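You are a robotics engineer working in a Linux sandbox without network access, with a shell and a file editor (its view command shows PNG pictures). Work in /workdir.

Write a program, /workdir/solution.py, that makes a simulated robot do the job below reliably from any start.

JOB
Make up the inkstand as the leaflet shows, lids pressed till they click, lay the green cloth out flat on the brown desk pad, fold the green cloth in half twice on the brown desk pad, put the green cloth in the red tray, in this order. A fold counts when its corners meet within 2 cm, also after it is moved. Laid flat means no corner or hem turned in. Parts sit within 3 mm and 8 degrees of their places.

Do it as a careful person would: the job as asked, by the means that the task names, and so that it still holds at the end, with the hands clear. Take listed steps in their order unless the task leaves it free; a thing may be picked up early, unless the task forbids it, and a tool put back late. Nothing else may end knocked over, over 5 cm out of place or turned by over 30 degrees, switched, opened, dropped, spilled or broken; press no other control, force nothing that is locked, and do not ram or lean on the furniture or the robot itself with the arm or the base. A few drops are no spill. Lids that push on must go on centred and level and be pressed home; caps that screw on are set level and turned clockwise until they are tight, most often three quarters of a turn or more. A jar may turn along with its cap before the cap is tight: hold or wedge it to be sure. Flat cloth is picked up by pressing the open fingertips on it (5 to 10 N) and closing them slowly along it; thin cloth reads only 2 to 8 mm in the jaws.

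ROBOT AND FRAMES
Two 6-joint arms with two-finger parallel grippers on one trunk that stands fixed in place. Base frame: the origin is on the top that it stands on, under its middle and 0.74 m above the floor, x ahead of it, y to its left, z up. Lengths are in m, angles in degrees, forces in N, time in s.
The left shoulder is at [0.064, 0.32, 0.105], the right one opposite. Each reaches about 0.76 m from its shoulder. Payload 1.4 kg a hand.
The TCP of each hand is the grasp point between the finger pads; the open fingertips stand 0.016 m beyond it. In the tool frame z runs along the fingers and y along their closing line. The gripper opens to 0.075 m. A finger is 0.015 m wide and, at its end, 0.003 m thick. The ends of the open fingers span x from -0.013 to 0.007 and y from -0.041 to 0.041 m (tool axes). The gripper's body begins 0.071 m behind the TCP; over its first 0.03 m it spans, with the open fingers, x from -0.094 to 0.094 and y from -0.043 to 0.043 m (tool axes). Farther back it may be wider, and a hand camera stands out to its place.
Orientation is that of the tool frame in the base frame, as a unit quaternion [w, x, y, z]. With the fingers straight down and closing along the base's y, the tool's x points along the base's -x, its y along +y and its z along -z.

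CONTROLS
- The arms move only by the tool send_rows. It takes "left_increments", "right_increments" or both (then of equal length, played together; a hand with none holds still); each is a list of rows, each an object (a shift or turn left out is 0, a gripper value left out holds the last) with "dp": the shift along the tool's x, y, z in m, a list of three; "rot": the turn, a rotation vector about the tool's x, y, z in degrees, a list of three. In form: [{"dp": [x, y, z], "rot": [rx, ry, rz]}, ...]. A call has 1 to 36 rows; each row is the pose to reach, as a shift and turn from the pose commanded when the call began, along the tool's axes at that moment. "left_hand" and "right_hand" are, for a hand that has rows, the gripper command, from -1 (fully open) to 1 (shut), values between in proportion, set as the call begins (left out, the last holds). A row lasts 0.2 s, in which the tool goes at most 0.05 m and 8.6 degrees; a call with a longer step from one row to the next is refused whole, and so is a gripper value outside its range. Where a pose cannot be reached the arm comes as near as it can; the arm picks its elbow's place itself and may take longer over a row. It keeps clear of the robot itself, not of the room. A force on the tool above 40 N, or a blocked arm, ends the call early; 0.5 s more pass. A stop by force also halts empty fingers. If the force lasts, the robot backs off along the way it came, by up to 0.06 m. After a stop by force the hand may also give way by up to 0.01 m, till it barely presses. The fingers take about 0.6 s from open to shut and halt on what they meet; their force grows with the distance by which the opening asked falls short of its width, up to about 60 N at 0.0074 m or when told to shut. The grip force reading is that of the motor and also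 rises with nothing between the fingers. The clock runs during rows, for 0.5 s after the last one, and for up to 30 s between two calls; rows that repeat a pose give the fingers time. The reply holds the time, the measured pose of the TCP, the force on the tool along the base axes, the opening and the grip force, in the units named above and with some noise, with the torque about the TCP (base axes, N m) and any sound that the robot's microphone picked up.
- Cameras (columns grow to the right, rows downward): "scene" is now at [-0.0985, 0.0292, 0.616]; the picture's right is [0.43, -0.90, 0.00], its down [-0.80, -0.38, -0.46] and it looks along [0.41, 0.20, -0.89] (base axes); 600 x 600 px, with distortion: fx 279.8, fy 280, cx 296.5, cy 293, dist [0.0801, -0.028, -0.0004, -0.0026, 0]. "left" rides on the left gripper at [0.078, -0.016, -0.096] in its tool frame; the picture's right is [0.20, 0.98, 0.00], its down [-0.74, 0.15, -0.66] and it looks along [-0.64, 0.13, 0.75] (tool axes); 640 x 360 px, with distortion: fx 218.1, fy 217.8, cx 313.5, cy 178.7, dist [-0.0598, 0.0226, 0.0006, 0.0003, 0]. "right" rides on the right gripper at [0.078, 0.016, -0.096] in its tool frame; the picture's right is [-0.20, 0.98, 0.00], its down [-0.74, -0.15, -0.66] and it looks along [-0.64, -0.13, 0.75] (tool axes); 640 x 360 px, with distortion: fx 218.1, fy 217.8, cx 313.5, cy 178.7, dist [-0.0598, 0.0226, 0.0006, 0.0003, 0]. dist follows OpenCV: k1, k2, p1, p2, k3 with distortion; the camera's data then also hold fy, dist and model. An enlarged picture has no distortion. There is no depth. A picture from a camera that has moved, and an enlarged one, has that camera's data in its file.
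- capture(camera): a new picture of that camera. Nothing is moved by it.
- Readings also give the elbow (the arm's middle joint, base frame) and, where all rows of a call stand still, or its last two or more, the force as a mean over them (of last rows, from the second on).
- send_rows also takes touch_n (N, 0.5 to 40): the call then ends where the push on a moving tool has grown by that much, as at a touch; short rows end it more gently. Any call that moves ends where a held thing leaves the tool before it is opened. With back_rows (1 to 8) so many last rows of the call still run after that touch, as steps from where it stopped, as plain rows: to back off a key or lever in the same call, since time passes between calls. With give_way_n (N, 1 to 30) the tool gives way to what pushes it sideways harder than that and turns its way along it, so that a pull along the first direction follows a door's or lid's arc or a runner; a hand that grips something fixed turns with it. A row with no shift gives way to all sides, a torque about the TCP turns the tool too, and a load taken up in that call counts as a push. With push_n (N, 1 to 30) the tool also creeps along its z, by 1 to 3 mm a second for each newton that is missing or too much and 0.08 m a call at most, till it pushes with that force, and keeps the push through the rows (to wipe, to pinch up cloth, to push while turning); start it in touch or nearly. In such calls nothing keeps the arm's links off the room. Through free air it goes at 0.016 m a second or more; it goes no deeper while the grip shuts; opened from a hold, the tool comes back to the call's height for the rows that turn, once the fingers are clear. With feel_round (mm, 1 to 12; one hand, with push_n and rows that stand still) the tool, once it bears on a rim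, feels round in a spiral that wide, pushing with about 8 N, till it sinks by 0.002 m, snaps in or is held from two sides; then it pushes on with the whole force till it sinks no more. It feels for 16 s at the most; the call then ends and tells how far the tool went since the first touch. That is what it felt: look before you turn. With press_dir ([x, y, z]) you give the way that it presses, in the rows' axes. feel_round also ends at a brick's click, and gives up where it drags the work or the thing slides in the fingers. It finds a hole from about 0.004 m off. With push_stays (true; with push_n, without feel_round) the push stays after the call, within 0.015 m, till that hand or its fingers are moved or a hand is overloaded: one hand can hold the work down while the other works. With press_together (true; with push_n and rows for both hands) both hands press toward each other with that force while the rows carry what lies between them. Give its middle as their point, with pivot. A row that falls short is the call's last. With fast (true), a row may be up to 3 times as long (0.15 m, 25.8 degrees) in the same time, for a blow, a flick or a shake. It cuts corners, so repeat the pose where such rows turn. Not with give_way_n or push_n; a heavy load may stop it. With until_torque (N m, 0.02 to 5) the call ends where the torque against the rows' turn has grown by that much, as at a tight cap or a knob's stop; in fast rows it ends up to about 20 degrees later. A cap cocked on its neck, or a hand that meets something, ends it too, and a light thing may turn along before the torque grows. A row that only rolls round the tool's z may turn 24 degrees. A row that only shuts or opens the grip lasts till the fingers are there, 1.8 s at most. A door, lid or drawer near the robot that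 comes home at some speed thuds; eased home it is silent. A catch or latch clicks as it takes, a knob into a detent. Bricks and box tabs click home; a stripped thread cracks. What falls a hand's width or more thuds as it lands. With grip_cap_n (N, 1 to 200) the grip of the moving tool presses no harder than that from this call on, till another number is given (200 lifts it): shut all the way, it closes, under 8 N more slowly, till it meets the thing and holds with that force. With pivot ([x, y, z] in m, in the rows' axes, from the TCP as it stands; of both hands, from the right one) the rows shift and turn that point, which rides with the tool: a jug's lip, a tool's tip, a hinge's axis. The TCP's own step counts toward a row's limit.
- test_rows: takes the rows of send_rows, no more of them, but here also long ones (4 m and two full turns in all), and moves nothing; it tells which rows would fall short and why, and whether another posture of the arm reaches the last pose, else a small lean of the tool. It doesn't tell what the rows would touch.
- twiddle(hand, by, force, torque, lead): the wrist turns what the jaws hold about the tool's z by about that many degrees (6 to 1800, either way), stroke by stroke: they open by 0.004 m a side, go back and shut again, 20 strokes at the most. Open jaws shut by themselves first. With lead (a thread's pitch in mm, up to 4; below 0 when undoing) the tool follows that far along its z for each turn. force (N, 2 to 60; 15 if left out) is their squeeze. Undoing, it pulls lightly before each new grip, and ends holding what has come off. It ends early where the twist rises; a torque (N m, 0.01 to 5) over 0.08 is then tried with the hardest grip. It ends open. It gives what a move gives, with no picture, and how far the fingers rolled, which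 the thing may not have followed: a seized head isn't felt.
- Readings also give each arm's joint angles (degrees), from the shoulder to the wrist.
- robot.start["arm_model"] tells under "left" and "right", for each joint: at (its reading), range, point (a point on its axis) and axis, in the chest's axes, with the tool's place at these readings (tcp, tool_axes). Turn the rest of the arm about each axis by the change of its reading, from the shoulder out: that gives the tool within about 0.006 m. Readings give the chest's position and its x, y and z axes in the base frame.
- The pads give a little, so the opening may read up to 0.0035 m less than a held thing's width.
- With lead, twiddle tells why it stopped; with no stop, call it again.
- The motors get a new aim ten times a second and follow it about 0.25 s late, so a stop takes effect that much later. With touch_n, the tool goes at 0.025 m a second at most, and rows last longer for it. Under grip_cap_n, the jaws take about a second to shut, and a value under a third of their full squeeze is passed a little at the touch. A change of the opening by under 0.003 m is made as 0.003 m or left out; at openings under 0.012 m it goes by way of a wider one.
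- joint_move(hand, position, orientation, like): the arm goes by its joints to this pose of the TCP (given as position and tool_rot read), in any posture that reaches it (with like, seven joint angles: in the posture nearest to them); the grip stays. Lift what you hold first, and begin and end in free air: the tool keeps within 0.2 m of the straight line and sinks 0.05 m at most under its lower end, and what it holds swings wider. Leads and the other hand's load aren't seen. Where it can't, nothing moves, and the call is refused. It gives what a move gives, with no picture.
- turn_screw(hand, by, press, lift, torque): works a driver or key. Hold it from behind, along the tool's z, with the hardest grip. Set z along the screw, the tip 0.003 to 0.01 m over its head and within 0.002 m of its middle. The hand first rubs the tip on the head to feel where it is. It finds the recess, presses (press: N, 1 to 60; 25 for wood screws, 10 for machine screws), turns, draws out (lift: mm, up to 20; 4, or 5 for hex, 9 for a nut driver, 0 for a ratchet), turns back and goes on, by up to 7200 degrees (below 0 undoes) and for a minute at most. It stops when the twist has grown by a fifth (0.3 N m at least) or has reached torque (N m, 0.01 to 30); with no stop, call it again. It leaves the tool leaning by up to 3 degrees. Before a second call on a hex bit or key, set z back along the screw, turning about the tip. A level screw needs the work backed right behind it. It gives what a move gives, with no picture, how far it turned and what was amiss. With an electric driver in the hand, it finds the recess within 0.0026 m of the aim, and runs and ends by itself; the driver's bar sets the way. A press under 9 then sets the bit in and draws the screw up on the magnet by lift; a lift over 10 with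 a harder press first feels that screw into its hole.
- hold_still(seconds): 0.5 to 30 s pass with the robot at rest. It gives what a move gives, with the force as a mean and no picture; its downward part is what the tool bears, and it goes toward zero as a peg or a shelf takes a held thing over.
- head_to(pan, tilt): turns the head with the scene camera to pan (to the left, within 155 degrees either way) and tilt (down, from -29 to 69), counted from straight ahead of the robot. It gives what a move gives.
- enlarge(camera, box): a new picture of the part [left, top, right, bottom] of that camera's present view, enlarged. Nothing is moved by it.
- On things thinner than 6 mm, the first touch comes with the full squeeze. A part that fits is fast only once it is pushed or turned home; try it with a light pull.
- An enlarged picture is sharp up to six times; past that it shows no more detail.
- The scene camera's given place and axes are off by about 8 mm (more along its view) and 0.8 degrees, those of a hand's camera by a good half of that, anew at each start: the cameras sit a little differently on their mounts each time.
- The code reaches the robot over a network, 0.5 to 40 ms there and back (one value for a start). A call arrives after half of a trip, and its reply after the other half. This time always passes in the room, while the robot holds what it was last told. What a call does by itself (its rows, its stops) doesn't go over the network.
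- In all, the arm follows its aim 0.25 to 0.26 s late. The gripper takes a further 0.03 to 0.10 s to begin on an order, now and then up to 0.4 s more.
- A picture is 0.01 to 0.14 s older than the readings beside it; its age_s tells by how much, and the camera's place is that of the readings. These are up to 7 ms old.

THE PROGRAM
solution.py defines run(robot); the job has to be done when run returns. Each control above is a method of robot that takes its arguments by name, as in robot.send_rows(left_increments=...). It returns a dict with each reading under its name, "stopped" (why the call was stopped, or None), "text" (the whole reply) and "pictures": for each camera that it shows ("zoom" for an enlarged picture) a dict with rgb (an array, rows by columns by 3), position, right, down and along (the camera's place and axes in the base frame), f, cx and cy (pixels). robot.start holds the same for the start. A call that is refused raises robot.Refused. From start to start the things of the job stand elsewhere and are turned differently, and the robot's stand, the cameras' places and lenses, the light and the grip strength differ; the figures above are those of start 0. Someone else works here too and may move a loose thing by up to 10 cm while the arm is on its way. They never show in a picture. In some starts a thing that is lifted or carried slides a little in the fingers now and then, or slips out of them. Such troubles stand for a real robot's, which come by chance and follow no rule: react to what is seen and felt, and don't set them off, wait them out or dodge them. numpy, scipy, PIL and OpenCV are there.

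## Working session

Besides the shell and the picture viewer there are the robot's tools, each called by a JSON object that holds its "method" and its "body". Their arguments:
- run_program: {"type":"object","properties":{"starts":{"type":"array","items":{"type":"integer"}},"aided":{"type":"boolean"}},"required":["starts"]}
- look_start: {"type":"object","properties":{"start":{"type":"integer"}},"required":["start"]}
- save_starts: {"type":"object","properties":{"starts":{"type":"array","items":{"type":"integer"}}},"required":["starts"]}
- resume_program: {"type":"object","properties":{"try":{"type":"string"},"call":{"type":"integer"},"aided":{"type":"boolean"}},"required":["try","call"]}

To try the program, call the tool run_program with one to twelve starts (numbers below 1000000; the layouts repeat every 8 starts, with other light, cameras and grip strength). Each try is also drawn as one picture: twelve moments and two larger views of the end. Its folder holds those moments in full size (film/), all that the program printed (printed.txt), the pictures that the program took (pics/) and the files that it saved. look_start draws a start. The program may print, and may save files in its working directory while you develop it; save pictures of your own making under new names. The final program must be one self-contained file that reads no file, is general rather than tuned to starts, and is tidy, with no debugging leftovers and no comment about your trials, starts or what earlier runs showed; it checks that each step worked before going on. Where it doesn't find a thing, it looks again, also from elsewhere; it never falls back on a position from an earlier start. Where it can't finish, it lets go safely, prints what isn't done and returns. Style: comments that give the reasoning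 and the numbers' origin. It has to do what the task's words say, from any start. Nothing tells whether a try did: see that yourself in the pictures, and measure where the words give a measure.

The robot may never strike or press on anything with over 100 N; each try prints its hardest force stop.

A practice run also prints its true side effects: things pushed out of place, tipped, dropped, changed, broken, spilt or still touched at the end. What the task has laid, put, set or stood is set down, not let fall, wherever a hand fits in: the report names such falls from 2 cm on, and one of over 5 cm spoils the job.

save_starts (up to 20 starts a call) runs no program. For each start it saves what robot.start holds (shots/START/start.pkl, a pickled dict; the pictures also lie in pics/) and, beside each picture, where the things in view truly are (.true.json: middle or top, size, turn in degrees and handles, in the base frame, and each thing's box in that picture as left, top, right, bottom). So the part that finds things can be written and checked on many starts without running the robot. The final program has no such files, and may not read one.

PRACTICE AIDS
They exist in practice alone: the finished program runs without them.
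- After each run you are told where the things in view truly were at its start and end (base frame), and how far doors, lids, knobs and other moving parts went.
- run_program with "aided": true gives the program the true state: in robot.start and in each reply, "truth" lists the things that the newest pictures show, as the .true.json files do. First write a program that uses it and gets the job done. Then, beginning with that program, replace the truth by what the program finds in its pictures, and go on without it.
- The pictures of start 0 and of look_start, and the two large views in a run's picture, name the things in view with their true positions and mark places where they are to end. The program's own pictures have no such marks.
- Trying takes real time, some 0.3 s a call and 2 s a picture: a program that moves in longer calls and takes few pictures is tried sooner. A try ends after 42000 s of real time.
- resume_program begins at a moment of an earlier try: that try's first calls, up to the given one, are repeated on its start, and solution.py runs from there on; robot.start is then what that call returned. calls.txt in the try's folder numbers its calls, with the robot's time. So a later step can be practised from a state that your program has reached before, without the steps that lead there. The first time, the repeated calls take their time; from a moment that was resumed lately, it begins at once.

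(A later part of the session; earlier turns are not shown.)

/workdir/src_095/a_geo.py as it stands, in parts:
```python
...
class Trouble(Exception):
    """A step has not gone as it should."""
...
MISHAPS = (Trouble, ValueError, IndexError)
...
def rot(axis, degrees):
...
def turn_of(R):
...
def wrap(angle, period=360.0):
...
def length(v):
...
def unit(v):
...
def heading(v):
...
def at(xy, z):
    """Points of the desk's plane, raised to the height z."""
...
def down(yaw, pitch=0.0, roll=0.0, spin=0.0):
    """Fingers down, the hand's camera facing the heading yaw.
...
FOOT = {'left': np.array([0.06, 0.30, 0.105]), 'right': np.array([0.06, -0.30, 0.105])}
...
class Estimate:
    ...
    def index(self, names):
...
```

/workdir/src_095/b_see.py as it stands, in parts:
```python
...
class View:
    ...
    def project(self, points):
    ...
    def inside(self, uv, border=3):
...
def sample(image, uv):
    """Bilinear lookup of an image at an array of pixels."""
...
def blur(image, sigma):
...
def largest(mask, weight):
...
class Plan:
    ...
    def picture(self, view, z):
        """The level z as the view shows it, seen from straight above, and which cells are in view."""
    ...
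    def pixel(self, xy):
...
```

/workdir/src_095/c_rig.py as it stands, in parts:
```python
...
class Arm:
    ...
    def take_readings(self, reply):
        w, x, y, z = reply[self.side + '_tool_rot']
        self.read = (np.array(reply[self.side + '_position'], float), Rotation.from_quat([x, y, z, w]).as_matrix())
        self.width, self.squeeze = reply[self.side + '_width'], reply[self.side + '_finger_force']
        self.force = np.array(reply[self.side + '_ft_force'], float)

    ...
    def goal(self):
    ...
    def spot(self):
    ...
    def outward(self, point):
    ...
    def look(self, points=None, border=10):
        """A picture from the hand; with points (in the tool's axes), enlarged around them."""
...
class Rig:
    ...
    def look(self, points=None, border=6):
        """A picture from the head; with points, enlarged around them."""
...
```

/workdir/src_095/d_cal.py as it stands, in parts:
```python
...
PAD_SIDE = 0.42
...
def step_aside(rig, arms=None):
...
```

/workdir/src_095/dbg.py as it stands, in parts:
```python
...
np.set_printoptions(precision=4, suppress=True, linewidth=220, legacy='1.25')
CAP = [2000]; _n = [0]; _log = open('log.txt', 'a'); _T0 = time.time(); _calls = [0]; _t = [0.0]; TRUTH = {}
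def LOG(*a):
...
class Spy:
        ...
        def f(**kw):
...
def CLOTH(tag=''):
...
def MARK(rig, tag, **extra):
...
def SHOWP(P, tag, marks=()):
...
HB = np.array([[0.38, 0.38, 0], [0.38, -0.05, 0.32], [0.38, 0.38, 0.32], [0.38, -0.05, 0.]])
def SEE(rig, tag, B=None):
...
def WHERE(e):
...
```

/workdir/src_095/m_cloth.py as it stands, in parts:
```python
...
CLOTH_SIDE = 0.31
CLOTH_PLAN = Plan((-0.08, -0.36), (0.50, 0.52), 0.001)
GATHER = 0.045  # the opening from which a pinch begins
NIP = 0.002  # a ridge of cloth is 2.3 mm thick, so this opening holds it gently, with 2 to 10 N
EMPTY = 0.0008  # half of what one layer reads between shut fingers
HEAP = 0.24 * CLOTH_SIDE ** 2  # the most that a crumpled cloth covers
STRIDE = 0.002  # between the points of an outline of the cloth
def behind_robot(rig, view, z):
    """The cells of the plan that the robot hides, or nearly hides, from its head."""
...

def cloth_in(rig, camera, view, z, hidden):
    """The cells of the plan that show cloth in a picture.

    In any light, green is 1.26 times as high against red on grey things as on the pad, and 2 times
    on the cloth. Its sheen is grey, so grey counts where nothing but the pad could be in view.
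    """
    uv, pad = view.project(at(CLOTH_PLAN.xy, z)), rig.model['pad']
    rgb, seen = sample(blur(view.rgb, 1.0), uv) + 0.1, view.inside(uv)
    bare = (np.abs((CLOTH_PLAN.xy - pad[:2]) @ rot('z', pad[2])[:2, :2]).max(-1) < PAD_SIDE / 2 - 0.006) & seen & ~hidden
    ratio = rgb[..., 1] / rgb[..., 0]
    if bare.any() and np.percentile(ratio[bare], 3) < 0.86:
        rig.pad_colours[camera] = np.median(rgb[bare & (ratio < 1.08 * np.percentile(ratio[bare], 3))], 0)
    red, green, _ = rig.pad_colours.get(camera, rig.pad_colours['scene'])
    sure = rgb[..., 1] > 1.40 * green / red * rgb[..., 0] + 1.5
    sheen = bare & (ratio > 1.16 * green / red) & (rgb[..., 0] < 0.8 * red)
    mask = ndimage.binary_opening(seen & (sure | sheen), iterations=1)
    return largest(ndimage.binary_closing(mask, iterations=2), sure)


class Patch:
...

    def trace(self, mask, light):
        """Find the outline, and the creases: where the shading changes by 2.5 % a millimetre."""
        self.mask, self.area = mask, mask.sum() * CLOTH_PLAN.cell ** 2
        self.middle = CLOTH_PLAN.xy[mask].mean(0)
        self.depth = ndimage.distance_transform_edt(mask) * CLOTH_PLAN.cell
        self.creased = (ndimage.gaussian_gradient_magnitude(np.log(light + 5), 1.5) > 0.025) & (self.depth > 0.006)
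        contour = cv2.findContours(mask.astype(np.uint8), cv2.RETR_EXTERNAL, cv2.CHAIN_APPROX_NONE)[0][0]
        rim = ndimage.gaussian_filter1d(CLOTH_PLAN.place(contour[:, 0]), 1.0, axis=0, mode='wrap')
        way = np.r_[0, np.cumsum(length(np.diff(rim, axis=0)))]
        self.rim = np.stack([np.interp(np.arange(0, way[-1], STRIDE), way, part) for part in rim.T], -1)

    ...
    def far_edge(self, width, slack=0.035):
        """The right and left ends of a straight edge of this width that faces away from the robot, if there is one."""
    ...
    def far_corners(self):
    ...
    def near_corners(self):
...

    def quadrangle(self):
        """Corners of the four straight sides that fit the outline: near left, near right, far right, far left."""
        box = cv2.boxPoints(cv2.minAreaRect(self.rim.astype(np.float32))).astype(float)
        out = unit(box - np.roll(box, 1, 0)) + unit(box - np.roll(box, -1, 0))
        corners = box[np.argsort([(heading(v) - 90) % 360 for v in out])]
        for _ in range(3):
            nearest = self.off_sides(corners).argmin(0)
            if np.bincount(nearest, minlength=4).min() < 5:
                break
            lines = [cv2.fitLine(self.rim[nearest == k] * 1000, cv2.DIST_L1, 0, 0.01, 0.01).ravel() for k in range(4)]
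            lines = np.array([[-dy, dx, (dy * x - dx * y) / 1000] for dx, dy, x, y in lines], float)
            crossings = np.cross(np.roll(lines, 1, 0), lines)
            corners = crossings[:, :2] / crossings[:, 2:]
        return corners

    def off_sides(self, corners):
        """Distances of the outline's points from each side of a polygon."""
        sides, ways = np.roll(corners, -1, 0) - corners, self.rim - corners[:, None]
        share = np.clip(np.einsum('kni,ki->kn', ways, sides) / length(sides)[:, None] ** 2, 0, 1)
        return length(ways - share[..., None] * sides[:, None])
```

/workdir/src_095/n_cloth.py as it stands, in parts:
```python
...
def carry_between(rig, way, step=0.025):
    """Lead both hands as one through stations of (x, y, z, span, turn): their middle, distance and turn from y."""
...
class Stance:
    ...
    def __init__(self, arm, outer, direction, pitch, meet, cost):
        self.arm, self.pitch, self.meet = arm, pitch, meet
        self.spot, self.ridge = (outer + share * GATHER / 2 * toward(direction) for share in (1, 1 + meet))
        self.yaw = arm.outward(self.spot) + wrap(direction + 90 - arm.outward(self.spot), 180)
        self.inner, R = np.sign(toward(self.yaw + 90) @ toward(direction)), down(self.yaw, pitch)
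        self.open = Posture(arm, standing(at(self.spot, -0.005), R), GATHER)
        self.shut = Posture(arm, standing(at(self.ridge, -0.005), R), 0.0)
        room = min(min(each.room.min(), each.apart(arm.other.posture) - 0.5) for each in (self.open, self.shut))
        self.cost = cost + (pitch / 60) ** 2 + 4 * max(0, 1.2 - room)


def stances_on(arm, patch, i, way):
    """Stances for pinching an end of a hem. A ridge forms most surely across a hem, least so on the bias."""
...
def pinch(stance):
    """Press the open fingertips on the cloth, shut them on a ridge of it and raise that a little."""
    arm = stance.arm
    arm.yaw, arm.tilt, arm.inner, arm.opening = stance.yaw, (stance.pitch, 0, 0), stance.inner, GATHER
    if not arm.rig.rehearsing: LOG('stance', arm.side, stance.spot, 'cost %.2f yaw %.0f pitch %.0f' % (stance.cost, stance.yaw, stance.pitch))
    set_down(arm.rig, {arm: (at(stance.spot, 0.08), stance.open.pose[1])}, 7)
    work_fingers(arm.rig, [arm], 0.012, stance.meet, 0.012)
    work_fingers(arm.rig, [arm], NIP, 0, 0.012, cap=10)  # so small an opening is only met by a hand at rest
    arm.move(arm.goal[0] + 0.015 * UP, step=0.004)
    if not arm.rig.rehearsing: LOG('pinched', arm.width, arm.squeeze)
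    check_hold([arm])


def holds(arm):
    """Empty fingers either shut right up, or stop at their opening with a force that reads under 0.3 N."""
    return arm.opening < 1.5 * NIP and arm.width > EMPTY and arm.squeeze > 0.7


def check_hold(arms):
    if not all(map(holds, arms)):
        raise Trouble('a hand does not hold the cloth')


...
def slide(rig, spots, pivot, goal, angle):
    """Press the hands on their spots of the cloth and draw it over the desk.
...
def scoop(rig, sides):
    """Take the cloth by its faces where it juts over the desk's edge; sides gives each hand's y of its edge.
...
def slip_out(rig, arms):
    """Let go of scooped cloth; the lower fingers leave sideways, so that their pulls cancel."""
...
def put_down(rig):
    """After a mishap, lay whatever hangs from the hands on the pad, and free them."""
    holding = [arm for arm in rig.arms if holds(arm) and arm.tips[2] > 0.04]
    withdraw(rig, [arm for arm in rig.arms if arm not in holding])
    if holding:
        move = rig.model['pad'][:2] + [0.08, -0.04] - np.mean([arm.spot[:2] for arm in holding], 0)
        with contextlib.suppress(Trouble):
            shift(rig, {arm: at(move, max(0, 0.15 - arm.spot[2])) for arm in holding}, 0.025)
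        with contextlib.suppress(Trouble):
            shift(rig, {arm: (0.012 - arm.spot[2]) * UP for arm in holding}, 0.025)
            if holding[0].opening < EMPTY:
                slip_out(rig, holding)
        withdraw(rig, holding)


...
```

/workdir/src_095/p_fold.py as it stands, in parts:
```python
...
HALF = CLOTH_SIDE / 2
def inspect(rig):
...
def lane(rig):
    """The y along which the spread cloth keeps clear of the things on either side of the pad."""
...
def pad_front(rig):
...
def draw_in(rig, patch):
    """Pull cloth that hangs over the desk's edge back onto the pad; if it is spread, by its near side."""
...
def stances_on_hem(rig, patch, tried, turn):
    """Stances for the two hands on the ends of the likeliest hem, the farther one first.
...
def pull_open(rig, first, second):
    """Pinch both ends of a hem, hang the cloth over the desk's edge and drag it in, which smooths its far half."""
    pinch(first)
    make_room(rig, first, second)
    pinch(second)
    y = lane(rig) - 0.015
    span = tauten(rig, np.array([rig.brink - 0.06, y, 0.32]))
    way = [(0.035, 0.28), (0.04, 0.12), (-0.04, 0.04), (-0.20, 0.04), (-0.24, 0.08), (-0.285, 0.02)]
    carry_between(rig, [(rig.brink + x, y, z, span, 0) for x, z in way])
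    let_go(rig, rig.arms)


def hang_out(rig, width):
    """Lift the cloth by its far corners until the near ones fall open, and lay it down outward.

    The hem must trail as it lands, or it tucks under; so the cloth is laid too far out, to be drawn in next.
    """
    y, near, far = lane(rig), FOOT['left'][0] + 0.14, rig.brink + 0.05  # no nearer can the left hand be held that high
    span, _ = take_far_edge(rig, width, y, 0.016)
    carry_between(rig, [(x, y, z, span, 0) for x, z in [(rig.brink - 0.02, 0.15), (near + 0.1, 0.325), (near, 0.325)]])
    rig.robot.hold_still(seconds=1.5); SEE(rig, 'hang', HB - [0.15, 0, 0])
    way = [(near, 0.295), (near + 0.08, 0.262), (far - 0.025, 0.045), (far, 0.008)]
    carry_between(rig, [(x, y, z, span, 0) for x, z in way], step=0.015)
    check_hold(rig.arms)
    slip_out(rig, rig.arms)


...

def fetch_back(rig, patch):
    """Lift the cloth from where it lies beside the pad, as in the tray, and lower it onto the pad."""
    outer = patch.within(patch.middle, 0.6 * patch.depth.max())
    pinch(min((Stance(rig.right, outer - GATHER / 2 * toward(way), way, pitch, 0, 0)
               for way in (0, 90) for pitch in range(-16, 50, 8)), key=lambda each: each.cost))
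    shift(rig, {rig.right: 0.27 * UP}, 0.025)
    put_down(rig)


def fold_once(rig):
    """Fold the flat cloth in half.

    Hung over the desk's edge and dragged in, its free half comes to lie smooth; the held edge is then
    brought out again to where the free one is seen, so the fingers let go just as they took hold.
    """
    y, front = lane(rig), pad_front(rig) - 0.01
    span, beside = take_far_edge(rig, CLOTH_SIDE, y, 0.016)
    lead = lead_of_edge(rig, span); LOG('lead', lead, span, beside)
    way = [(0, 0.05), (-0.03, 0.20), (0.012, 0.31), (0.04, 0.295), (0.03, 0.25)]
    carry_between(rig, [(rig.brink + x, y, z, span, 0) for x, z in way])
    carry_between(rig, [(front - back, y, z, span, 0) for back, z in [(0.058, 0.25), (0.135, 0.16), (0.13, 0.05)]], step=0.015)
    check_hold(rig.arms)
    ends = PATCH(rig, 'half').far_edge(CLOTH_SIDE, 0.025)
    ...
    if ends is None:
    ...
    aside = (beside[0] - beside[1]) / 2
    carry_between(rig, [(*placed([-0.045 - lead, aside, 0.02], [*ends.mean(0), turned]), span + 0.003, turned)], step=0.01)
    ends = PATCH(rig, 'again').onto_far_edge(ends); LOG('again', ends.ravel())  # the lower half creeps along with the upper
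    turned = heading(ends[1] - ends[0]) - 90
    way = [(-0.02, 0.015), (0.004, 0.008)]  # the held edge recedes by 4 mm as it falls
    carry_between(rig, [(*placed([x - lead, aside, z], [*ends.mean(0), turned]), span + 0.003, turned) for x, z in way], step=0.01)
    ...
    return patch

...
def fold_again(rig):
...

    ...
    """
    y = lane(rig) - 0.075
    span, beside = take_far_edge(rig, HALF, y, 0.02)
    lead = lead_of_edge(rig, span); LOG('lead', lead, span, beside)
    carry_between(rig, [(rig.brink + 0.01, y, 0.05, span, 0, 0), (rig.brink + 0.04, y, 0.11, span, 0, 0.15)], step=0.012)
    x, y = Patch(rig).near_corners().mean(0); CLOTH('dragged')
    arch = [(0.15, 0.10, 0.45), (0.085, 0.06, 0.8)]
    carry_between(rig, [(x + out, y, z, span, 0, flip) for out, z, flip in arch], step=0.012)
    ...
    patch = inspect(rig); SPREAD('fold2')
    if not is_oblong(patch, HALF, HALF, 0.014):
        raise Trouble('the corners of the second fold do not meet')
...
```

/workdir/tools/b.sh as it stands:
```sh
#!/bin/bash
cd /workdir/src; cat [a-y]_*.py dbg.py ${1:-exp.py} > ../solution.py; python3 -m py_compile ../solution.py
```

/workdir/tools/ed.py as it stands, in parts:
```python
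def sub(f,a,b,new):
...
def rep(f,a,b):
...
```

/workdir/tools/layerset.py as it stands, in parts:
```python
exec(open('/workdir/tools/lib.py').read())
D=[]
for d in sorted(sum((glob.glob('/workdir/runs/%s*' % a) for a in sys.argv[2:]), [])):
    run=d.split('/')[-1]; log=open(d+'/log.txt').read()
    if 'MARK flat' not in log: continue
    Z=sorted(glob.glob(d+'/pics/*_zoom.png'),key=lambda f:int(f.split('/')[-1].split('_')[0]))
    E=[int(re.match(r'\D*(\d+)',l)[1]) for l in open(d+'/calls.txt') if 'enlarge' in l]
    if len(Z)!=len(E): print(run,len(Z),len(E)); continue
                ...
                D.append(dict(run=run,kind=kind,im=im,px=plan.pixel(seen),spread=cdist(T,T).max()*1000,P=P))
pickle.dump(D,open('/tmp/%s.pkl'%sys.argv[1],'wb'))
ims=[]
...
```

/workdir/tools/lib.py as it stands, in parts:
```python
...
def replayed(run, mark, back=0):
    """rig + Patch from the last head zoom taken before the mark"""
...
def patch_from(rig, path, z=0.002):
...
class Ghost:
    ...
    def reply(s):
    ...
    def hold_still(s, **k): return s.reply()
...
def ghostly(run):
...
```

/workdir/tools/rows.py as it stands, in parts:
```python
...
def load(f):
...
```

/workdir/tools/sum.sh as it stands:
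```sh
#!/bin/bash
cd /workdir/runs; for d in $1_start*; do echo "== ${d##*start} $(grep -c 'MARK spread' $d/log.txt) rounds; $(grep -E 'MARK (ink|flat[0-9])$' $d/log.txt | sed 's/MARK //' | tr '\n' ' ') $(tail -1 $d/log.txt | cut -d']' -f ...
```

```bash
cd /workdir && cat > tools/flatset.py <<'E'
exec(open('/workdir/tools/lib.py').read())
D=[]
for d in sorted(sum((glob.glob('/workdir/runs/%s*' % a) for a in sys.argv[2:]), [])):
    run=d.split('/')[-1]; log=open(d+'/log.txt').read()
    if 'MARK spread' not in log: continue
    Z=sorted(glob.glob(d+'/pics/*_zoom.png'),key=lambda f:int(f.split('/')[-1].split('_')[0]))
    E=[int(re.match(r'\D*(\d+)',l)[1]) for l in open(d+'/calls.txt') if 'enlarge' in l]
    for k,a,c,o,m in re.findall(r'\[(\d+) \d+s\] CLOTH \d+ p area (\S+) (\[\[.*\]\]) (\S+).*\n.*MARK (spread\d+)', log):
        if float(a)<0.7: continue
        rig,_=replayed(run,m); P=patch_from(rig,Z[E.index(int(k))])
        P.rgb=CLOTH_PLAN.picture(P.view,0.002)[0].astype(np.uint8); del P.view; P.depth=P.depth.astype(np.float16)
        D.append(dict(run=run,call=int(k),P=P,c=np.array(eval(c)),open=float(o),brink=rig.brink))
    h=P.hidden; X=CLOTH_PLAN.xy
    print(run,[round(X[h&(np.abs(X[...,1]-y)<0.001)][:,0].max(),3) for y in (0.29,0.31,0.33,0.345,0.36,0.38)])
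pickle.dump(D,open('/tmp/%s.pkl'%sys.argv[1],'wb')); print(len(D))
E
python3 tools/flatset.py flats 095; sed -n '/^class Plan/,/^class\|^def /p' src/b_see.py
```

```text
095_start36 [0.153, 0.162, 0.178, 0.187, 0.204, 0.225]
095_start38 [0.154, 0.162, 0.179, 0.189, 0.209, 0.225]
095_start40 [0.153, 0.161, 0.178, 0.184, 0.2, 0.217]
095_start42 [0.153, 0.162, 0.181, 0.187, 0.203, 0.225]
095_start45 [0.154, 0.162, 0.178, 0.187, 0.202, 0.222]
095_start47 [0.153, 0.162, 0.179, 0.187, 0.204, 0.223]
095_start48 [0.153, 0.162, 0.179, 0.186, 0.201, 0.218]
095_start49 [0.153, 0.162, 0.178, 0.187, 0.204, 0.225]
095_start50 [0.154, 0.162, 0.18, 0.188, 0.204, 0.224]
095_start51 [0.153, 0.161, 0.176, 0.185, 0.201, 0.219]
095_start52 [0.154, 0.162, 0.181, 0.187, 0.203, 0.223]
095_start53 [0.154, 0.162, 0.179, 0.186, 0.202, 0.222]
117
class Plan:
    """A grid over the desk; the first index runs along x, the second along y."""

    def __init__(self, low, high, cell):
        self.low, self.cell = np.array(low, float), cell
        self.xy = np.stack(np.meshgrid(*(np.arange(a, b, cell) for a, b in zip(low, high)), indexing='ij'), -1)

    def picture(self, view, z):
        """The level z as the view shows it, seen from straight above, and which cells are in view."""
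        uv = view.project(at(self.xy, z))
        return sample(view.rgb, uv), view.inside(uv)

    def pixel(self, xy):
        return ((np.asarray(xy)[..., :2] - self.low) / self.cell)[..., ::-1]

    def place(self, pixel):
        return np.asarray(pixel, float)[..., ::-1] * self.cell + self.low


# An outline is an array (n, 2, 3) of edge elements: a point and one a hair further along the edge.
# Seen from above, the surface that the outline belongs to lies on its left.

def segment(a, b, n):
```

```bash
cd /workdir && cat > /tmp/e1.py <<'E'
exec(open('/workdir/tools/ed.py').read())
rep('m_cloth.py',"NIP = 0.002  # a ridge of cloth is 2.3 mm thick, so this opening holds it gently, with 2 to 10 N\n","")
sub('m_cloth.py','def cloth_in(','    def trace(','''def cloth_in(rig, view, z, hidden):
    """The cells of the plan that show cloth in a picture.

    In any light, green is 1.26 times as high against red on grey things as on the pad, and 2 times
    on the cloth. Its sheen is grey, so grey counts where nothing but the pad could be in view.
    """
    uv, pad = view.project(at(CLOTH_PLAN.xy, z)), rig.model['pad']
    rgb, seen = sample(blur(view.rgb, 1.0), uv) + 0.1, view.inside(uv)
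    bare = (np.abs((CLOTH_PLAN.xy - pad[:2]) @ rot('z', pad[2])[:2, :2]).max(-1) < PAD_SIDE / 2 - 0.006) & seen & ~hidden
    ratio = rgb[..., 1] / rgb[..., 0]
    if bare.any() and np.percentile(ratio[bare], 3) < 0.86:
        rig.pad_colour = np.median(rgb[bare & (ratio < 1.08 * np.percentile(ratio[bare], 3))], 0)
    red, green, _ = rig.pad_colour
    sure = rgb[..., 1] > 1.40 * green / red * rgb[..., 0] + 1.5
    sheen = bare & (ratio > 1.16 * green / red) & (rgb[..., 0] < 0.8 * red)
    mask = ndimage.binary_opening(seen & (sure | sheen), iterations=1)
    return largest(ndimage.binary_closing(mask, iterations=2), sure)


class Patch:
    """The cloth as the head sees it, taken to lie at the height z."""

    def __init__(self, rig, z=0.002):
        points = None
        for _ in range(2):
            self.view = rig.look(points, 14)
            self.hidden = behind_robot(rig, self.view, z)
            mask = cloth_in(rig, self.view, z, self.hidden)
            if mask.sum() * CLOTH_PLAN.cell ** 2 < 0.03 * CLOTH_SIDE ** 2:
                raise Trouble('the cloth is not to be seen')
            points = at(CLOTH_PLAN.xy[mask][::37], z)
        self.trace(ndimage.binary_fill_holes(mask), CLOTH_PLAN.picture(self.view, z)[0][..., 1])

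''')
rep('m_cloth.py',"""self.creased = (ndimage.gaussian_gradient_magnitude(np.log(light + 5), 1.5) > 0.025) & (self.depth > 0.006)""",
"""self.creased = ndimage.gaussian_gradient_magnitude(np.log(light + 5), 1.3) > 0.025""")
sub('m_cloth.py','    def quadrangle(','    def off_sides','''    def in_plain_view(self, points):
        return sample(self.hidden.astype(np.float32), CLOTH_PLAN.pixel(points)) == 0

    def quadrangle(self):
        """Corners of the four straight sides that fit the outline: near left, near right, far right, far left."""
        box = cv2.boxPoints(cv2.minAreaRect(self.rim.astype(np.float32))).astype(float)
        out = unit(box - np.roll(box, 1, 0)) + unit(box - np.roll(box, -1, 0))
        corners = box[np.argsort([(heading(v) - 90) % 360 for v in out])]
        for _ in range(3):
            nearest = np.where(self.in_plain_view(self.rim), self.off_sides(corners).argmin(0), 4)
            if np.bincount(nearest, minlength=4)[:4].min() < 5:
                break
            lines = [cv2.fitLine(self.rim[nearest == k] * 1000, cv2.DIST_L1, 0, 0.01, 0.01).ravel() for k in range(4)]
            lines = np.array([[-dy, dx, (dy * x - dx * y) / 1000] for dx, dy, x, y in lines], float)
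            crossings = np.cross(np.roll(lines, 1, 0), lines)
            corners = crossings[:, :2] / crossings[:, 2:]
        return corners

''')
E
python3 /tmp/e1.py; grep -n "pad_colours\|NIP" src/*.py | cut -c1-170
cat > /tmp/f2.py <<'E'
exec(open('/workdir/tools/lib.py').read())
D=pickle.load(open('/tmp/flats.pkl','rb'))
for e in D:
    P=e['P']
    if P.area<0.78*0.31**2: continue
    q=P.quadrangle(); jut=(P.rim[:,0]>e['brink']-0.003).sum()*STRIDE>0.06
    if not jut and P.area<0.86*0.31**2: continue
    c=e['c']; o=[length(c[:,:2]-k).argmin() for k in q]; c=c[o]
    off=length(q-np.roll(q,-1,0))-0.31; blunt=cdist(q,P.rim).min(1); rag=P.off_sides(q).min(0)
    sel=P.in_plain_view(P.rim)&((P.rim[:,0]<e['brink']-0.1) if jut else True)
    print(e['run'][-2:],'%4d'%e['call'],'JUT' if jut else '   ','a %.2f open %.2f'%(P.area/0.31**2,e['open']),'true',(1000*(length(c-np.roll(c,-1,0))-0.31)).round().astype(int),'nl',(1000*c[0,:2]).astype(int),'| off',(off*1000).round().astype(int)[:1 if jut else 4],'blunt',(blunt*1000).round().astype(int)[slice(0,2) if jut else slice(1,4)],'rag %.0f'%(1000*rag[sel].max()))
E
python3 /tmp/f2.py
```

```text
src/c_rig.py:257:        self.pad_colours, self.brink, self.rehearsing = {}, None, False
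src/c_rig.py:276:                arm.aim, arm.read, arm.width, arm.squeeze = path[-1], path[-1], max(arm.opening, NIP), 5.0
src/n_cloth.py:161:    work_fingers(arm.rig, [arm], NIP, 0, 0.012, cap=10)  # so small an opening is only met by a hand at rest
src/n_cloth.py:169:    return arm.opening < 1.5 * NIP and arm.width > EMPTY and arm.squeeze > 0.7
36 1060     a 0.95 open 0.95 true [  7  -7 -18 -22] nl [108 361] | off [-28   9  -2 -11] blunt [ 4 13  1] rag 11
38  410     a 0.99 open 0.99 true [-6 -1 -1 -5] nl [105 352] | off [ 7  6  3 -1] blunt [4 3 4] rag 4
40  793 JUT a 0.83 open 0.85 true [  2 -45  -7 -44] nl [201 366] | off [-1] blunt [6 4] rag 4
40  808     a 1.00 open 0.99 true [ 1  2  1 -4] nl [103 354] | off [7 4 0 6] blunt [2 4 2] rag 5
42  488     a 0.99 open 0.98 true [-21   0   1 -20] nl [120 333] | off [10  0  1  2] blunt [5 1 2] rag 4
42  568     a 0.99 open 0.98 true [-26   1   4 -21] nl [118 329] | off [ 7  2  5 -3] blunt [4 3 2] rag 4
42  600     a 0.97 open 0.96 true [-23 -15   0 -20] nl [112 318] | off [ 5 -9 -2 10] blunt [3 6 4] rag 6
42  680     a 0.97 open 0.97 true [-28   1   2 -23] nl [113 331] | off [ 8  2  4 -9] blunt [4 3 3] rag 2
42  759     a 0.98 open 0.97 true [-25   2   3 -23] nl [115 332] | off [ 8  2  5 -4] blunt [4 2 3] rag 3
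42  798     a 0.90 open 0.88 true [ -6 -63   4 -62] nl [163 339] | off [ -6 -36   4 -24] blunt [1 8 3] rag 9
42  858 JUT a 0.79 open 0.81 true [  1 -67  -9 -38] nl [198 336] | off [5] blunt [3 5] rag 3
42  873     a 0.99 open 0.98 true [ 0  2  4 -4] nl [100 351] | off [ 7  5  3 -6] blunt [5 3 1] rag 3
42  937 JUT a 0.79 open 0.81 true [ -3 -68 -16 -33] nl [197 328] | off [6] blunt [ 4 11] rag 7
42  952     a 1.01 open 1.00 true [1 4 0 0] nl [103 352] | off [6 7 4 2] blunt [6 6 1] rag 4
45  408     a 1.01 open 0.98 true [-2  2 -1  1] nl [106 350] | off [5 0 4 6] blunt [7 5 1] rag 7
47  592 JUT a 0.83 open 0.85 true [ -6 -42   1 -40] nl [197 367] | off [0] blunt [ 4 10] rag 7
47  607     a 1.00 open 0.99 true [-6 -3  5  0] nl [ 99 355] | off [4 0 5 8] blunt [10  2  1] rag 7
47  693     a 0.87 open 0.84 true [-62 -67   5 -64] nl [180 323] | off [-30 -23   9 -38] blunt [22  5  6] rag 22
47  737 JUT a 0.82 open 0.85 true [ -4 -31   1 -47] nl [201 354] | off [-1] blunt [7 5] rag 4
47  752     a 1.00 open 0.99 true [-5  1  4 -4] nl [101 349] | off [6 4 5 4] blunt [3 2 0] rag 4
48  480     a 1.00 open 1.00 true [-5  4  6  0] nl [101 343] | off [4 1 5 1] blunt [4 2 1] rag 4
48  529 JUT a 0.81 open 0.83 true [ -5 -47   1 -34] nl [196 346] | off [2] blunt [7 3] rag 7
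48  544     a 0.99 open 0.97 true [-5  6  5 -4] nl [104 347] | off [ 5  2  6 -7] blunt [4 1 1] rag 4
48  581 JUT a 0.97 open 0.95 true [ -4   1   4 -23] nl [134 321] | off [-10] blunt [5 1] rag 2
48  596     a 0.97 open 0.96 true [  0   3  -1 -14] nl [100 349] | off [ 3  5 -3 -7] blunt [1 1 3] rag 3
48  645 JUT a 0.84 open 0.86 true [  0 -28   1 -35] nl [191 352] | off [3] blunt [7 3] rag 4
48  660     a 0.99 open 0.99 true [  2   6   4 -10] nl [108 353] | off [ 5  5  4 -4] blunt [1 1 1] rag 4
48  709 JUT a 0.85 open 0.85 true [  2 -24  -2 -33] nl [191 353] | off [5] blunt [8 3] rag 3
48  724     a 0.99 open 0.99 true [  1   5   3 -10] nl [107 352] | off [ 7  5  4 -5] blunt [1 1 2] rag 4
48  757     a 0.98 open 0.96 true [-10  -1  -8  -5] nl [101 337] | off [-1 -3 -4 11] blunt [6 6 3] rag 8
48  806 JUT a 0.82 open 0.85 true [ -5 -33  -1 -42] nl [202 355] | off [3] blunt [6 8] rag 7
48  821     a 0.99 open 0.98 true [-3  4  3 -9] nl [109 353] | off [6 2 3 6] blunt [4 1 2] rag 5
48  870 JUT a 0.82 open 0.82 true [ -3 -37   1 -44] nl [203 354] | off [4] blunt [6 7] rag 6
48  885     a 0.99 open 1.00 true [ 0  5  4 -8] nl [106 354] | off [7 3 4 4] blunt [4 0 2] rag 4
48  905     a 0.98 open 0.97 true [  0   1 -14  -3] nl [109 353] | off [ 7 -3 -6 13] blunt [4 7 2] rag 11
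48  954 JUT a 0.81 open 0.82 true [ -2 -39   1 -50] nl [205 354] | off [4] blunt [6 7] rag 7
48  969     a 0.99 open 0.98 true [-1  4  2 -6] nl [109 353] | off [7 1 3 5] blunt [4 1 1] rag 4
48 1018 JUT a 0.83 open 0.85 true [ -1 -36  -2 -35] nl [198 352] | off [4] blunt [7 6] rag 6
48 1033     a 0.99 open 0.98 true [-1  3  4 -7] nl [108 353] | off [7 2 3 4] blunt [4 1 2] rag 4
49  714     a 0.87 open 0.84 true [-99  -5 -67 -42] nl [141 275] | off [-36  -7 -35   4] blunt [14  6  1] rag 10
49  745 JUT a 0.91 open 0.89 true [-77  -3   5 -40] nl [149 286] | off [-33] blunt [30  4] rag 37
49  760     a 0.93 open 0.92 true [-38   1   2 -61] nl [127 301] | off [-1  5  2 -9] blunt [1 1 3] rag 4
49  824 JUT a 0.80 open 0.81 true [ -7 -45  -6 -42] nl [202 320] | off [2] blunt [16  3] rag 11
49  839     a 1.00 open 0.99 true [ -8   2   2 -13] nl [111 340] | off [5 5 5 0] blunt [1 1 7] rag 5
49  953 JUT a 0.83 open 0.86 true [  2 -28  -5 -27] nl [194 355] | off [6] blunt [7 1] rag 2
49  968     a 1.00 open 0.99 true [ 2  5  2 -4] nl [103 353] | off [ 8  6  5 -5] blunt [1 1 2] rag 4
50  422 JUT a 0.92 open 0.90 true [-53   3   4 -26] nl [136 286] | off [-5] blunt [2 8] rag 14
50  437     a 0.91 open 0.92 true [-59   4   3 -30] nl [ 95 293] | off [ -1   5   5 -18] blunt [5 5 5] rag 18
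50  516 JUT a 0.78 open 0.79 true [ -6 -50  -5 -44] nl [199 341] | off [4] blunt [5 4] rag 4
50  531     a 0.99 open 0.99 true [-8  4  3 -4] nl [ 98 347] | off [ 3  2  5 -1] blunt [5 3 4] rag 3
50  610     a 0.99 open 0.98 true [-7  4  0 -2] nl [ 95 345] | off [4 2 4 0] blunt [5 3 4] rag 3
50  642     a 0.98 open 0.97 true [ -6 -10   0   3] nl [ 94 341] | off [ 6 -9  2  5] blunt [4 4 4] rag 5
50  722     a 0.99 open 0.98 true [-5  5  3 -3] nl [ 96 350] | off [ 4  3  5 -1] blunt [4 2 3] rag 3
50  786 JUT a 0.79 open 0.79 true [ -6 -50   0 -50] nl [205 349] | off [2] blunt [4 5] rag 4
50  801     a 1.00 open 0.99 true [-4  5  2  0] nl [ 98 351] | off [5 3 5 2] blunt [4 1 5] rag 4
50  834     a 0.99 open 0.98 true [ -1   1 -13   4] nl [103 346] | off [ 6 -1 -6 10] blunt [4 6 4] rag 9
50  898 JUT a 0.79 open 0.80 true [ -4 -53  -4 -47] nl [198 336] | off [4] blunt [4 5] rag 4
50  913     a 1.00 open 1.00 true [-2  5  4 -4] nl [100 351] | off [4 3 6 3] blunt [5 2 5] rag 4
50  993     a 0.99 open 0.98 true [-4  4 -1 -2] nl [ 98 350] | off [ 6  2  3 -2] blunt [5 1 4] rag 5
50 1031     a 0.90 open 0.88 true [-15 -55   3 -60] nl [163 344] | off [ -6 -24   3 -34] blunt [1 6 5] rag 5
50 1081 JUT a 0.80 open 0.82 true [ -7 -40   2 -43] nl [205 356] | off [4] blunt [12  7] rag 10
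50 1096     a 0.99 open 0.98 true [-7  4  3 -5] nl [101 350] | off [ 8  4  3 -8] blunt [8 2 2] rag 6
51  335 JUT a 0.83 open 0.85 true [ -7 -21  -3 -43] nl [203 369] | off [-2] blunt [7 7] rag 5
51  350     a 1.00 open 0.99 true [-5  1  1 -1] nl [103 351] | off [6 3 5 2] blunt [5 3 2] rag 4
51  763 JUT a 0.81 open 0.84 true [-17 -39   0 -54] nl [215 341] | off [-2] blunt [11  6] rag 9
51  778     a 1.00 open 0.99 true [-13   3   2 -17] nl [117 340] | off [5 7 4 0] blunt [5 3 6] rag 4
51  827 JUT a 0.81 open 0.82 true [-15 -47  -1 -54] nl [217 341] | off [2] blunt [13  5] rag 10
51  842     a 1.00 open 0.98 true [-13   3   1 -18] nl [118 338] | off [ 7  6  2 -1] blunt [4 2 6] rag 4
52  471 JUT a 0.84 open 0.84 true [ -44 -102  -13  -89] nl [242 323] | off [0] blunt [22  3] rag 16
52  519     a 0.87 open 0.85 true [-67 -31   2 -89] nl [172 317] | off [-19 -20   7 -47] blunt [19  9  5] rag 14
52  596     a 1.00 open 1.00 true [ 1  0  0 -1] nl [103 355] | off [7 5 2 2] blunt [5 4 5] rag 5
53  594 JUT a 0.99 open 0.96 true [-17   1   4  -6] nl [124 305] | off [-6] blunt [11  1] rag 4
53  609     a 0.99 open 0.97 true [-9  1  2 -4] nl [ 98 340] | off [ 4  6  4 -9] blunt [2 5 4] rag 4
53  688     a 0.99 open 0.98 true [-18   3   2 -34] nl [128 334] | off [ 3  6  5 -7] blunt [3 3 4] rag 3
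53  767     a 0.99 open 0.97 true [-17   4  -2 -32] nl [128 332] | off [ 7  5  2 -7] blunt [2 3 4] rag 5
53  799     a 0.98 open 0.96 true [-22   0 -11 -24] nl [129 331] | off [ 0  0 -3  1] blunt [5 7 4] rag 9
53  849 JUT a 0.81 open 0.83 true [-22 -42   2 -72] nl [221 329] | off [1] blunt [19  2] rag 15
53  864     a 0.99 open 0.97 true [-17   3   4 -32] nl [130 332] | off [ 5  2  4 -5] blunt [2 1 2] rag 4
53  913 JUT a 0.80 open 0.81 true [-21 -51   4 -72] nl [222 326] | off [2] blunt [19  3] rag 15
53  928     a 0.99 open 0.97 true [-17   4   4 -32] nl [128 333] | off [ 4  3  4 -6] blunt [2 1 3] rag 3
53  966     a 0.87 open 0.85 true [-13 -82 -17 -60] nl [164 333] | off [-16 -44   5 -25] blunt [ 2 20  3] rag 13
53 1010 JUT a 0.84 open 0.86 true [ -1 -20 -11 -31] nl [195 362] | off [4] blunt [5 6] rag 4
53 1025     a 1.00 open 0.99 true [-2  2 -5  0] nl [100 352] | off [8 4 3 1] blunt [5 3 0] rag 5
```

```bash
cd /workdir && cat > /tmp/e2.py <<'E'
exec(open('/workdir/tools/ed.py').read())
rep('m_cloth.py',"EMPTY = 0.0008","NIP = 0.0004  # this opening holds a ridge of cloth with some 10 N; shut hard, the fingers mat its layers together\nEMPTY = 0.0008")
rep('c_rig.py',"self.pad_colours, self.brink, self.rehearsing = {}, None, False","self.pad_colour, self.brink, self.rehearsing = None, None, False")
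rep('c_rig.py',"arm.aim, arm.read, arm.width, arm.squeeze = path[-1], path[-1], max(arm.opening, NIP), 5.0","arm.aim, arm.read, arm.width = path[-1], path[-1], max(arm.opening, 2 * EMPTY)")
rep('c_rig.py',"self.width, self.squeeze = reply[self.side + '_width'], reply[self.side + '_finger_force']","self.width = reply[self.side + '_width']; self.SQ = reply[self.side + '_finger_force']")
rep('n_cloth.py',"NIP, 0, 0.012, cap=10)","NIP, 0, 0.012, cap=15)")
rep('n_cloth.py',"LOG('pinched', arm.width, arm.squeeze)","LOG('pinched', arm.width, arm.SQ)")
sub('n_cloth.py','def holds(','def check_hold','''def holds(arm):
    return arm.opening <= NIP and arm.width > EMPTY


''')
rep('n_cloth.py',"holding[0].opening < EMPTY","holding[0].opening < NIP / 2")
rep('n_cloth.py',"return arm.opening <= NIP and","return arm.opening < 2 * NIP and")
rep('n_cloth.py',"""        self.cost = cost + (pitch / 60) ** 2 + 4 * max(0, 1.2 - room)
""","""        self.cost = cost + (pitch / 60) ** 2 + 4 * max(0, 1.2 - room)
        if arm.side == 'left':  # folded up beside its foot, this arm mostly fails to raise a ridge
            self.cost += np.interp(self.spot[0], [0.13, 0.2], [2, 0])
""")
rep('m_cloth.py','''    def off_sides(''','''    def bluntness(self):
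        """By how much the outline falls short of each of those corners."""
        return cdist(self.quadrangle(), self.rim).min(1)

    def off_sides(''')
sub('p_fold.py','def hang_out(','def fetch_back','''def iron(rig, y, span):
    """Lift the scooped cloth, let its free hem down beyond the desk's edge, and begin to drag it in.

    The face that lay up then rubs on the desk, which opens what was turned over onto it.
    """
    way = [(0, 0.05), (-0.03, 0.20), (0.012, 0.31), (0.04, 0.295), (0.03, 0.25)]
    carry_between(rig, [(rig.brink + x, y, z, span, 0) for x, z in way])
    carry_between(rig, [(pad_front(rig) - 0.068, y, 0.25, span, 0)], step=0.015)


def hang_out(rig, width):
    """Lift the cloth by its far corners until the near ones fall open, and lay it down outward.

    The hem must trail as it lands, or it tucks under; so the cloth is laid too far out, to be drawn in next.
    """
    y, near, far = lane(rig), FOOT['left'][0] + 0.14, rig.brink + 0.05  # no nearer can the left hand be held that high
    span, _ = take_far_edge(rig, width, y, 0.016)
    iron(rig, y, span)
    carry_between(rig, [(near + 0.03, y, 0.26, span, 0), (near, y, 0.325, span, 0)], step=0.015)
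    rig.robot.hold_still(seconds=1.5); SEE(rig, 'hang', HB - [0.15, 0, 0])
    way = [(near, 0.295), (near + 0.08, 0.262), (far - 0.025, 0.045), (far, 0.008)]
    carry_between(rig, [(x, y, z, span, 0) for x, z in way], step=0.015)
    check_hold(rig.arms)
    slip_out(rig, rig.arms)


def is_oblong(patch, along_x, along_y, slack):
    """Whether the outline, as far as it is in view, has four straight sides of these lengths and sharp corners."""
    q = patch.quadrangle()
    off = length(q - np.roll(q, -1, 0)) - [along_y, along_x] * 2
    blunt = patch.bluntness()[patch.in_plain_view(q)].max()
    ragged = patch.off_sides(q).min(0)[patch.in_plain_view(patch.rim)].max()
    LOG('oblong off', (off * 1000).round(), 'blunt', (patch.bluntness() * 1000).round(), 'ragged %.0f' % (ragged * 1000), 'skew %.1f' % wrap(heading(q[0] + q[3] - q[1] - q[2]) - heading(q[2] + q[3] - q[0] - q[1]) - 90), q.mean(0))
    return max(np.ptp(off) / 1.7, abs(off.mean()), blunt, ragged) < slack


def layers_meet(patch):
    """Whether the layers lie neatly at the near right corner: no edge or hump shows more than 12 mm inside."""
    near = length(CLOTH_PLAN.xy - patch.near_corners()[0]) < 0.06
    LOG('layers', [(patch.creased & near & (patch.depth > d)).sum() for d in (0.009, 0.012, 0.015, 0.02)])
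    return (patch.creased & near & (patch.depth > 0.012)).sum() < 120  # cells; an edge is three wide


def spread_out(rig):
    """Work on the cloth, whatever its state, until it lies flat on the pad.

    There the left shoulder hides one corner, so that one is judged before the cloth is drawn in.
    """
    tried, hung, blunt = [], 0, np.inf
    for slack in np.r_[[0.01] * 20, np.linspace(0.01, 0.016, 20)]:  # wavy hems stray by up to 8 mm
        earlier, blunt = blunt, np.inf
        try:
            patch = inspect(rig); MARK(rig, 'spread%d' % _calls[0])
            spread = patch.area > 0.6 * CLOTH_SIDE ** 2
            edge = patch.far_edge(CLOTH_SIDE, 0.08) if spread else None
            width = 0 if edge is None else length(edge[1] - edge[0])
            corner = min(earlier, patch.bluntness()[0]) if spread else np.inf; LOG('corner %.3f width %.3f' % (corner, width))
            flat = corner < slack and is_oblong(patch, CLOTH_SIDE, CLOTH_SIDE, slack)
            if flat and patch.far_corners()[:, 0].mean() < pad_front(rig) + 0.015:
                return
            if patch.middle[1] < rig.model['pad'][1] - PAD_SIDE / 2 + 0.03:
                fetch_back(rig, patch)
            elif flat or (patch.rim[:, 0] > rig.brink - 0.003).sum() * STRIDE > (0.06 if width else 0.02):
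                draw_in(rig, patch)
                blunt = corner
            elif width and hung < (2 if width > CLOTH_SIDE - 0.008 else 1):
                hung += 1
                hang_out(rig, width)
            elif patch.area < HEAP and patch.middle[0] < rig.brink - 0.2:  # too near for the left hand
                slide(rig, {rig.right: patch.middle}, patch.middle, [rig.brink - 0.14, lane(rig) - 0.02], 0)
            else:
                # A strip that is turned in along one side stays so until the cloth is hung by a side.
                turn, hung = 90 if hung and width < CLOTH_SIDE - 0.008 else 0, 0
                both = stances_on_hem(rig, patch, tried, turn); SHOWP(patch, 'q', [s.spot for s in both])
                pull_open(rig, *both)
        except MISHAPS as trouble:
            LOG('TROUBLE', trouble, WHERE(trouble))
            put_down(rig)
    raise Trouble('the cloth does not come to lie flat')


''')
sub('p_fold.py',"""    way = [(0, 0.05), (-0.03, 0.20), (0.012, 0.31), (0.04, 0.295), (0.03, 0.25)]
    carry_between(rig, [(rig.brink + x, y, z, span, 0) for x, z in way])
    carry_between(rig, [(front - back""","    check_hold","""    iron(rig, y, span)
    carry_between(rig, [(pad_front(rig) - back, y, z, span, 0) for back, z in [(0.145, 0.16), (0.125, 0.055)]], step=0.015)
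""")
rep('p_fold.py',"    y, front = lane(rig), pad_front(rig) - 0.01\n","    y = lane(rig)\n")
rep('p_fold.py',"[-0.045 - lead, aside, 0.02]","[-0.045 - lead, aside, 0.026]")
rep('p_fold.py',"way = [(-0.02, 0.015), (0.004, 0.008)]  # the held edge recedes by 4 mm as it falls","way = [(0, 0.026), (0.007, 0.008)]  # the held edge recedes by 4 mm as it falls, and the lower creeps on by 3")
rep('p_fold.py',"""    y = lane(rig) - 0.075
""","""    if not layers_meet(inspect(rig)):
        raise Trouble('the corners of the first fold do not meet')
    y = lane(rig) - 0.075
""")
rep('p_fold.py',"(rig.brink + 0.04, y, 0.11, span, 0, 0.15)]","(rig.brink + 0.04, y, 0.11, span, 0, 0.4)]")
rep('p_fold.py',"arch = [(0.15, 0.10, 0.45), (0.085, 0.06, 0.8)]","arch = [(0.195, 0.08, 0.55), (0.14, 0.065, 0.7), (0.085, 0.05, 0.85)]")
rep('p_fold.py',"if not is_oblong(patch, HALF, HALF, 0.014):","if not (layers_meet(patch) & is_oblong(patch, HALF, HALF, 0.014)):")
rep('dbg.py',"CAP = [2000]","CAP = [1900]")
E
python3 /tmp/e2.py && tools/b.sh && cat > /tmp/g1.py <<'E'
exec(open('/workdir/tools/lib.py').read())
for run in ('095_start38','095_start47','095_start51','095_start49','095_start53'):
    rig=ghostly(run); rig.brink=0.445; G=rig.robot; step_aside(rig)
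    def rep(tag): print(run,tag,'%.2f'%G.least,G.where[1:], '%.0f s'%G.t); G.least=9; G.t=0
    y=lane(rig)-0.075; scoop(rig,{rig.right:y-0.077,rig.left:y+0.077}); span=length(rig.left.spot-rig.right.spot); rep('scoop')
    carry_between(rig, [(rig.brink + 0.01, y, 0.05, span, 0, 0), (rig.brink + 0.04, y, 0.11, span, 0, 0.4)], step=0.012); rep('out')
    print([ (length(turn_of(a.goal[1] @ down(a.yaw,*a.tilt).T))).round() for a in rig.arms])
    x=0.245
    for out,z,flip in [(0.195, 0.08, 0.55), (0.14, 0.065, 0.7), (0.085, 0.05, 0.85)]:
        carry_between(rig, [(x + out, y, z, span, 0, flip) ], step=0.012); rep('arch %s'%[ (length(turn_of(a.goal[1] @ down(a.yaw,*a.tilt).T))).round() for a in rig.arms])
    rig=ghostly(run); rig.brink=0.445; G=rig.robot; step_aside(rig)
    y=lane(rig); scoop(rig,{rig.right:y-0.155,rig.left:y+0.155}); span=length(rig.left.spot-rig.right.spot)
    take_far_edge=lambda *a:(span,0); hang_out(rig,0.31); rep('hang')
E
python3 /tmp/g1.py
```

```text
095_start38 scoop 0.97 (0, 13, 12) 15 s
095_start38 out 1.49 (14, 18, 6) 4 s
[3.0, 0.0]
095_start38 arch [0.0, 0.0] 2.33 (0, 8, 6) 2 s
095_start38 arch [0.0, 0.0] 3.63 (5, 8, 14) 2 s
095_start38 arch [0.0, 1.0] 1.51 (5, 8, 14) 2 s
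095_start38 hang 0.87 (13, 16, 12) 41 s
095_start47 scoop 1.01 (10, 13, 18) 15 s
095_start47 out 1.73 (15, 18, 6) 4 s
[0.0, 0.0]
095_start47 arch [0.0, 0.0] 2.69 (0, 8, 12) 2 s
095_start47 arch [0.0, 0.0] 3.28 (1, 8, 18) 2 s
095_start47 arch [0.0, 0.0] 1.72 (5, 8, 14) 2 s
095_start47 hang 1.01 (11, 16, 12) 42 s
095_start51 scoop 1.05 (0, 14, 12) 15 s
095_start51 out 1.61 (11, 18, 12) 4 s
[0.0, 1.0]
095_start51 arch [0.0, 0.0] 2.05 (0, 8, 12) 2 s
095_start51 arch [0.0, 0.0] 3.48 (1, 8, 18) 2 s
095_start51 arch [0.0, 1.0] 1.51 (5, 8, 14) 2 s
095_start51 hang 0.98 (16, 20, 12) 42 s
095_start49 scoop 0.86 (10, 13, 18) 15 s
095_start49 out 1.96 (15, 18, 6) 4 s
[0.0, 0.0]
095_start49 arch [0.0, 0.0] 2.50 (0, 8, 12) 2 s
095_start49 arch [0.0, 0.0] 3.23 (1, 8, 18) 2 s
095_start49 arch [0.0, 1.0] 1.58 (5, 8, 14) 2 s
095_start49 hang 0.99 (12, 16, 12) 41 s
095_start53 scoop 0.75 (10, 13, 18) 15 s
095_start53 out 1.61 (14, 18, 6) 4 s
[1.0, 0.0]
095_start53 arch [0.0, 0.0] 2.64 (0, 8, 6) 2 s
095_start53 arch [0.0, 0.0] 2.95 (4, 8, 18) 2 s
095_start53 arch [0.0, 0.0] 1.64 (5, 8, 14) 2 s
095_start53 hang 1.00 (19, 25, 6) 42 s
```

```bash
cd /workdir && cat > src/exp_loop.txt <<'E'
_stow = stow
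def stow(rig):
    _stow(rig); LOG('DONE')
    if _t[0] < CAP[0] - 450: raise Trouble('once more')
E
tools/b.sh exp_loop.txt
```

```text
(no output)
```

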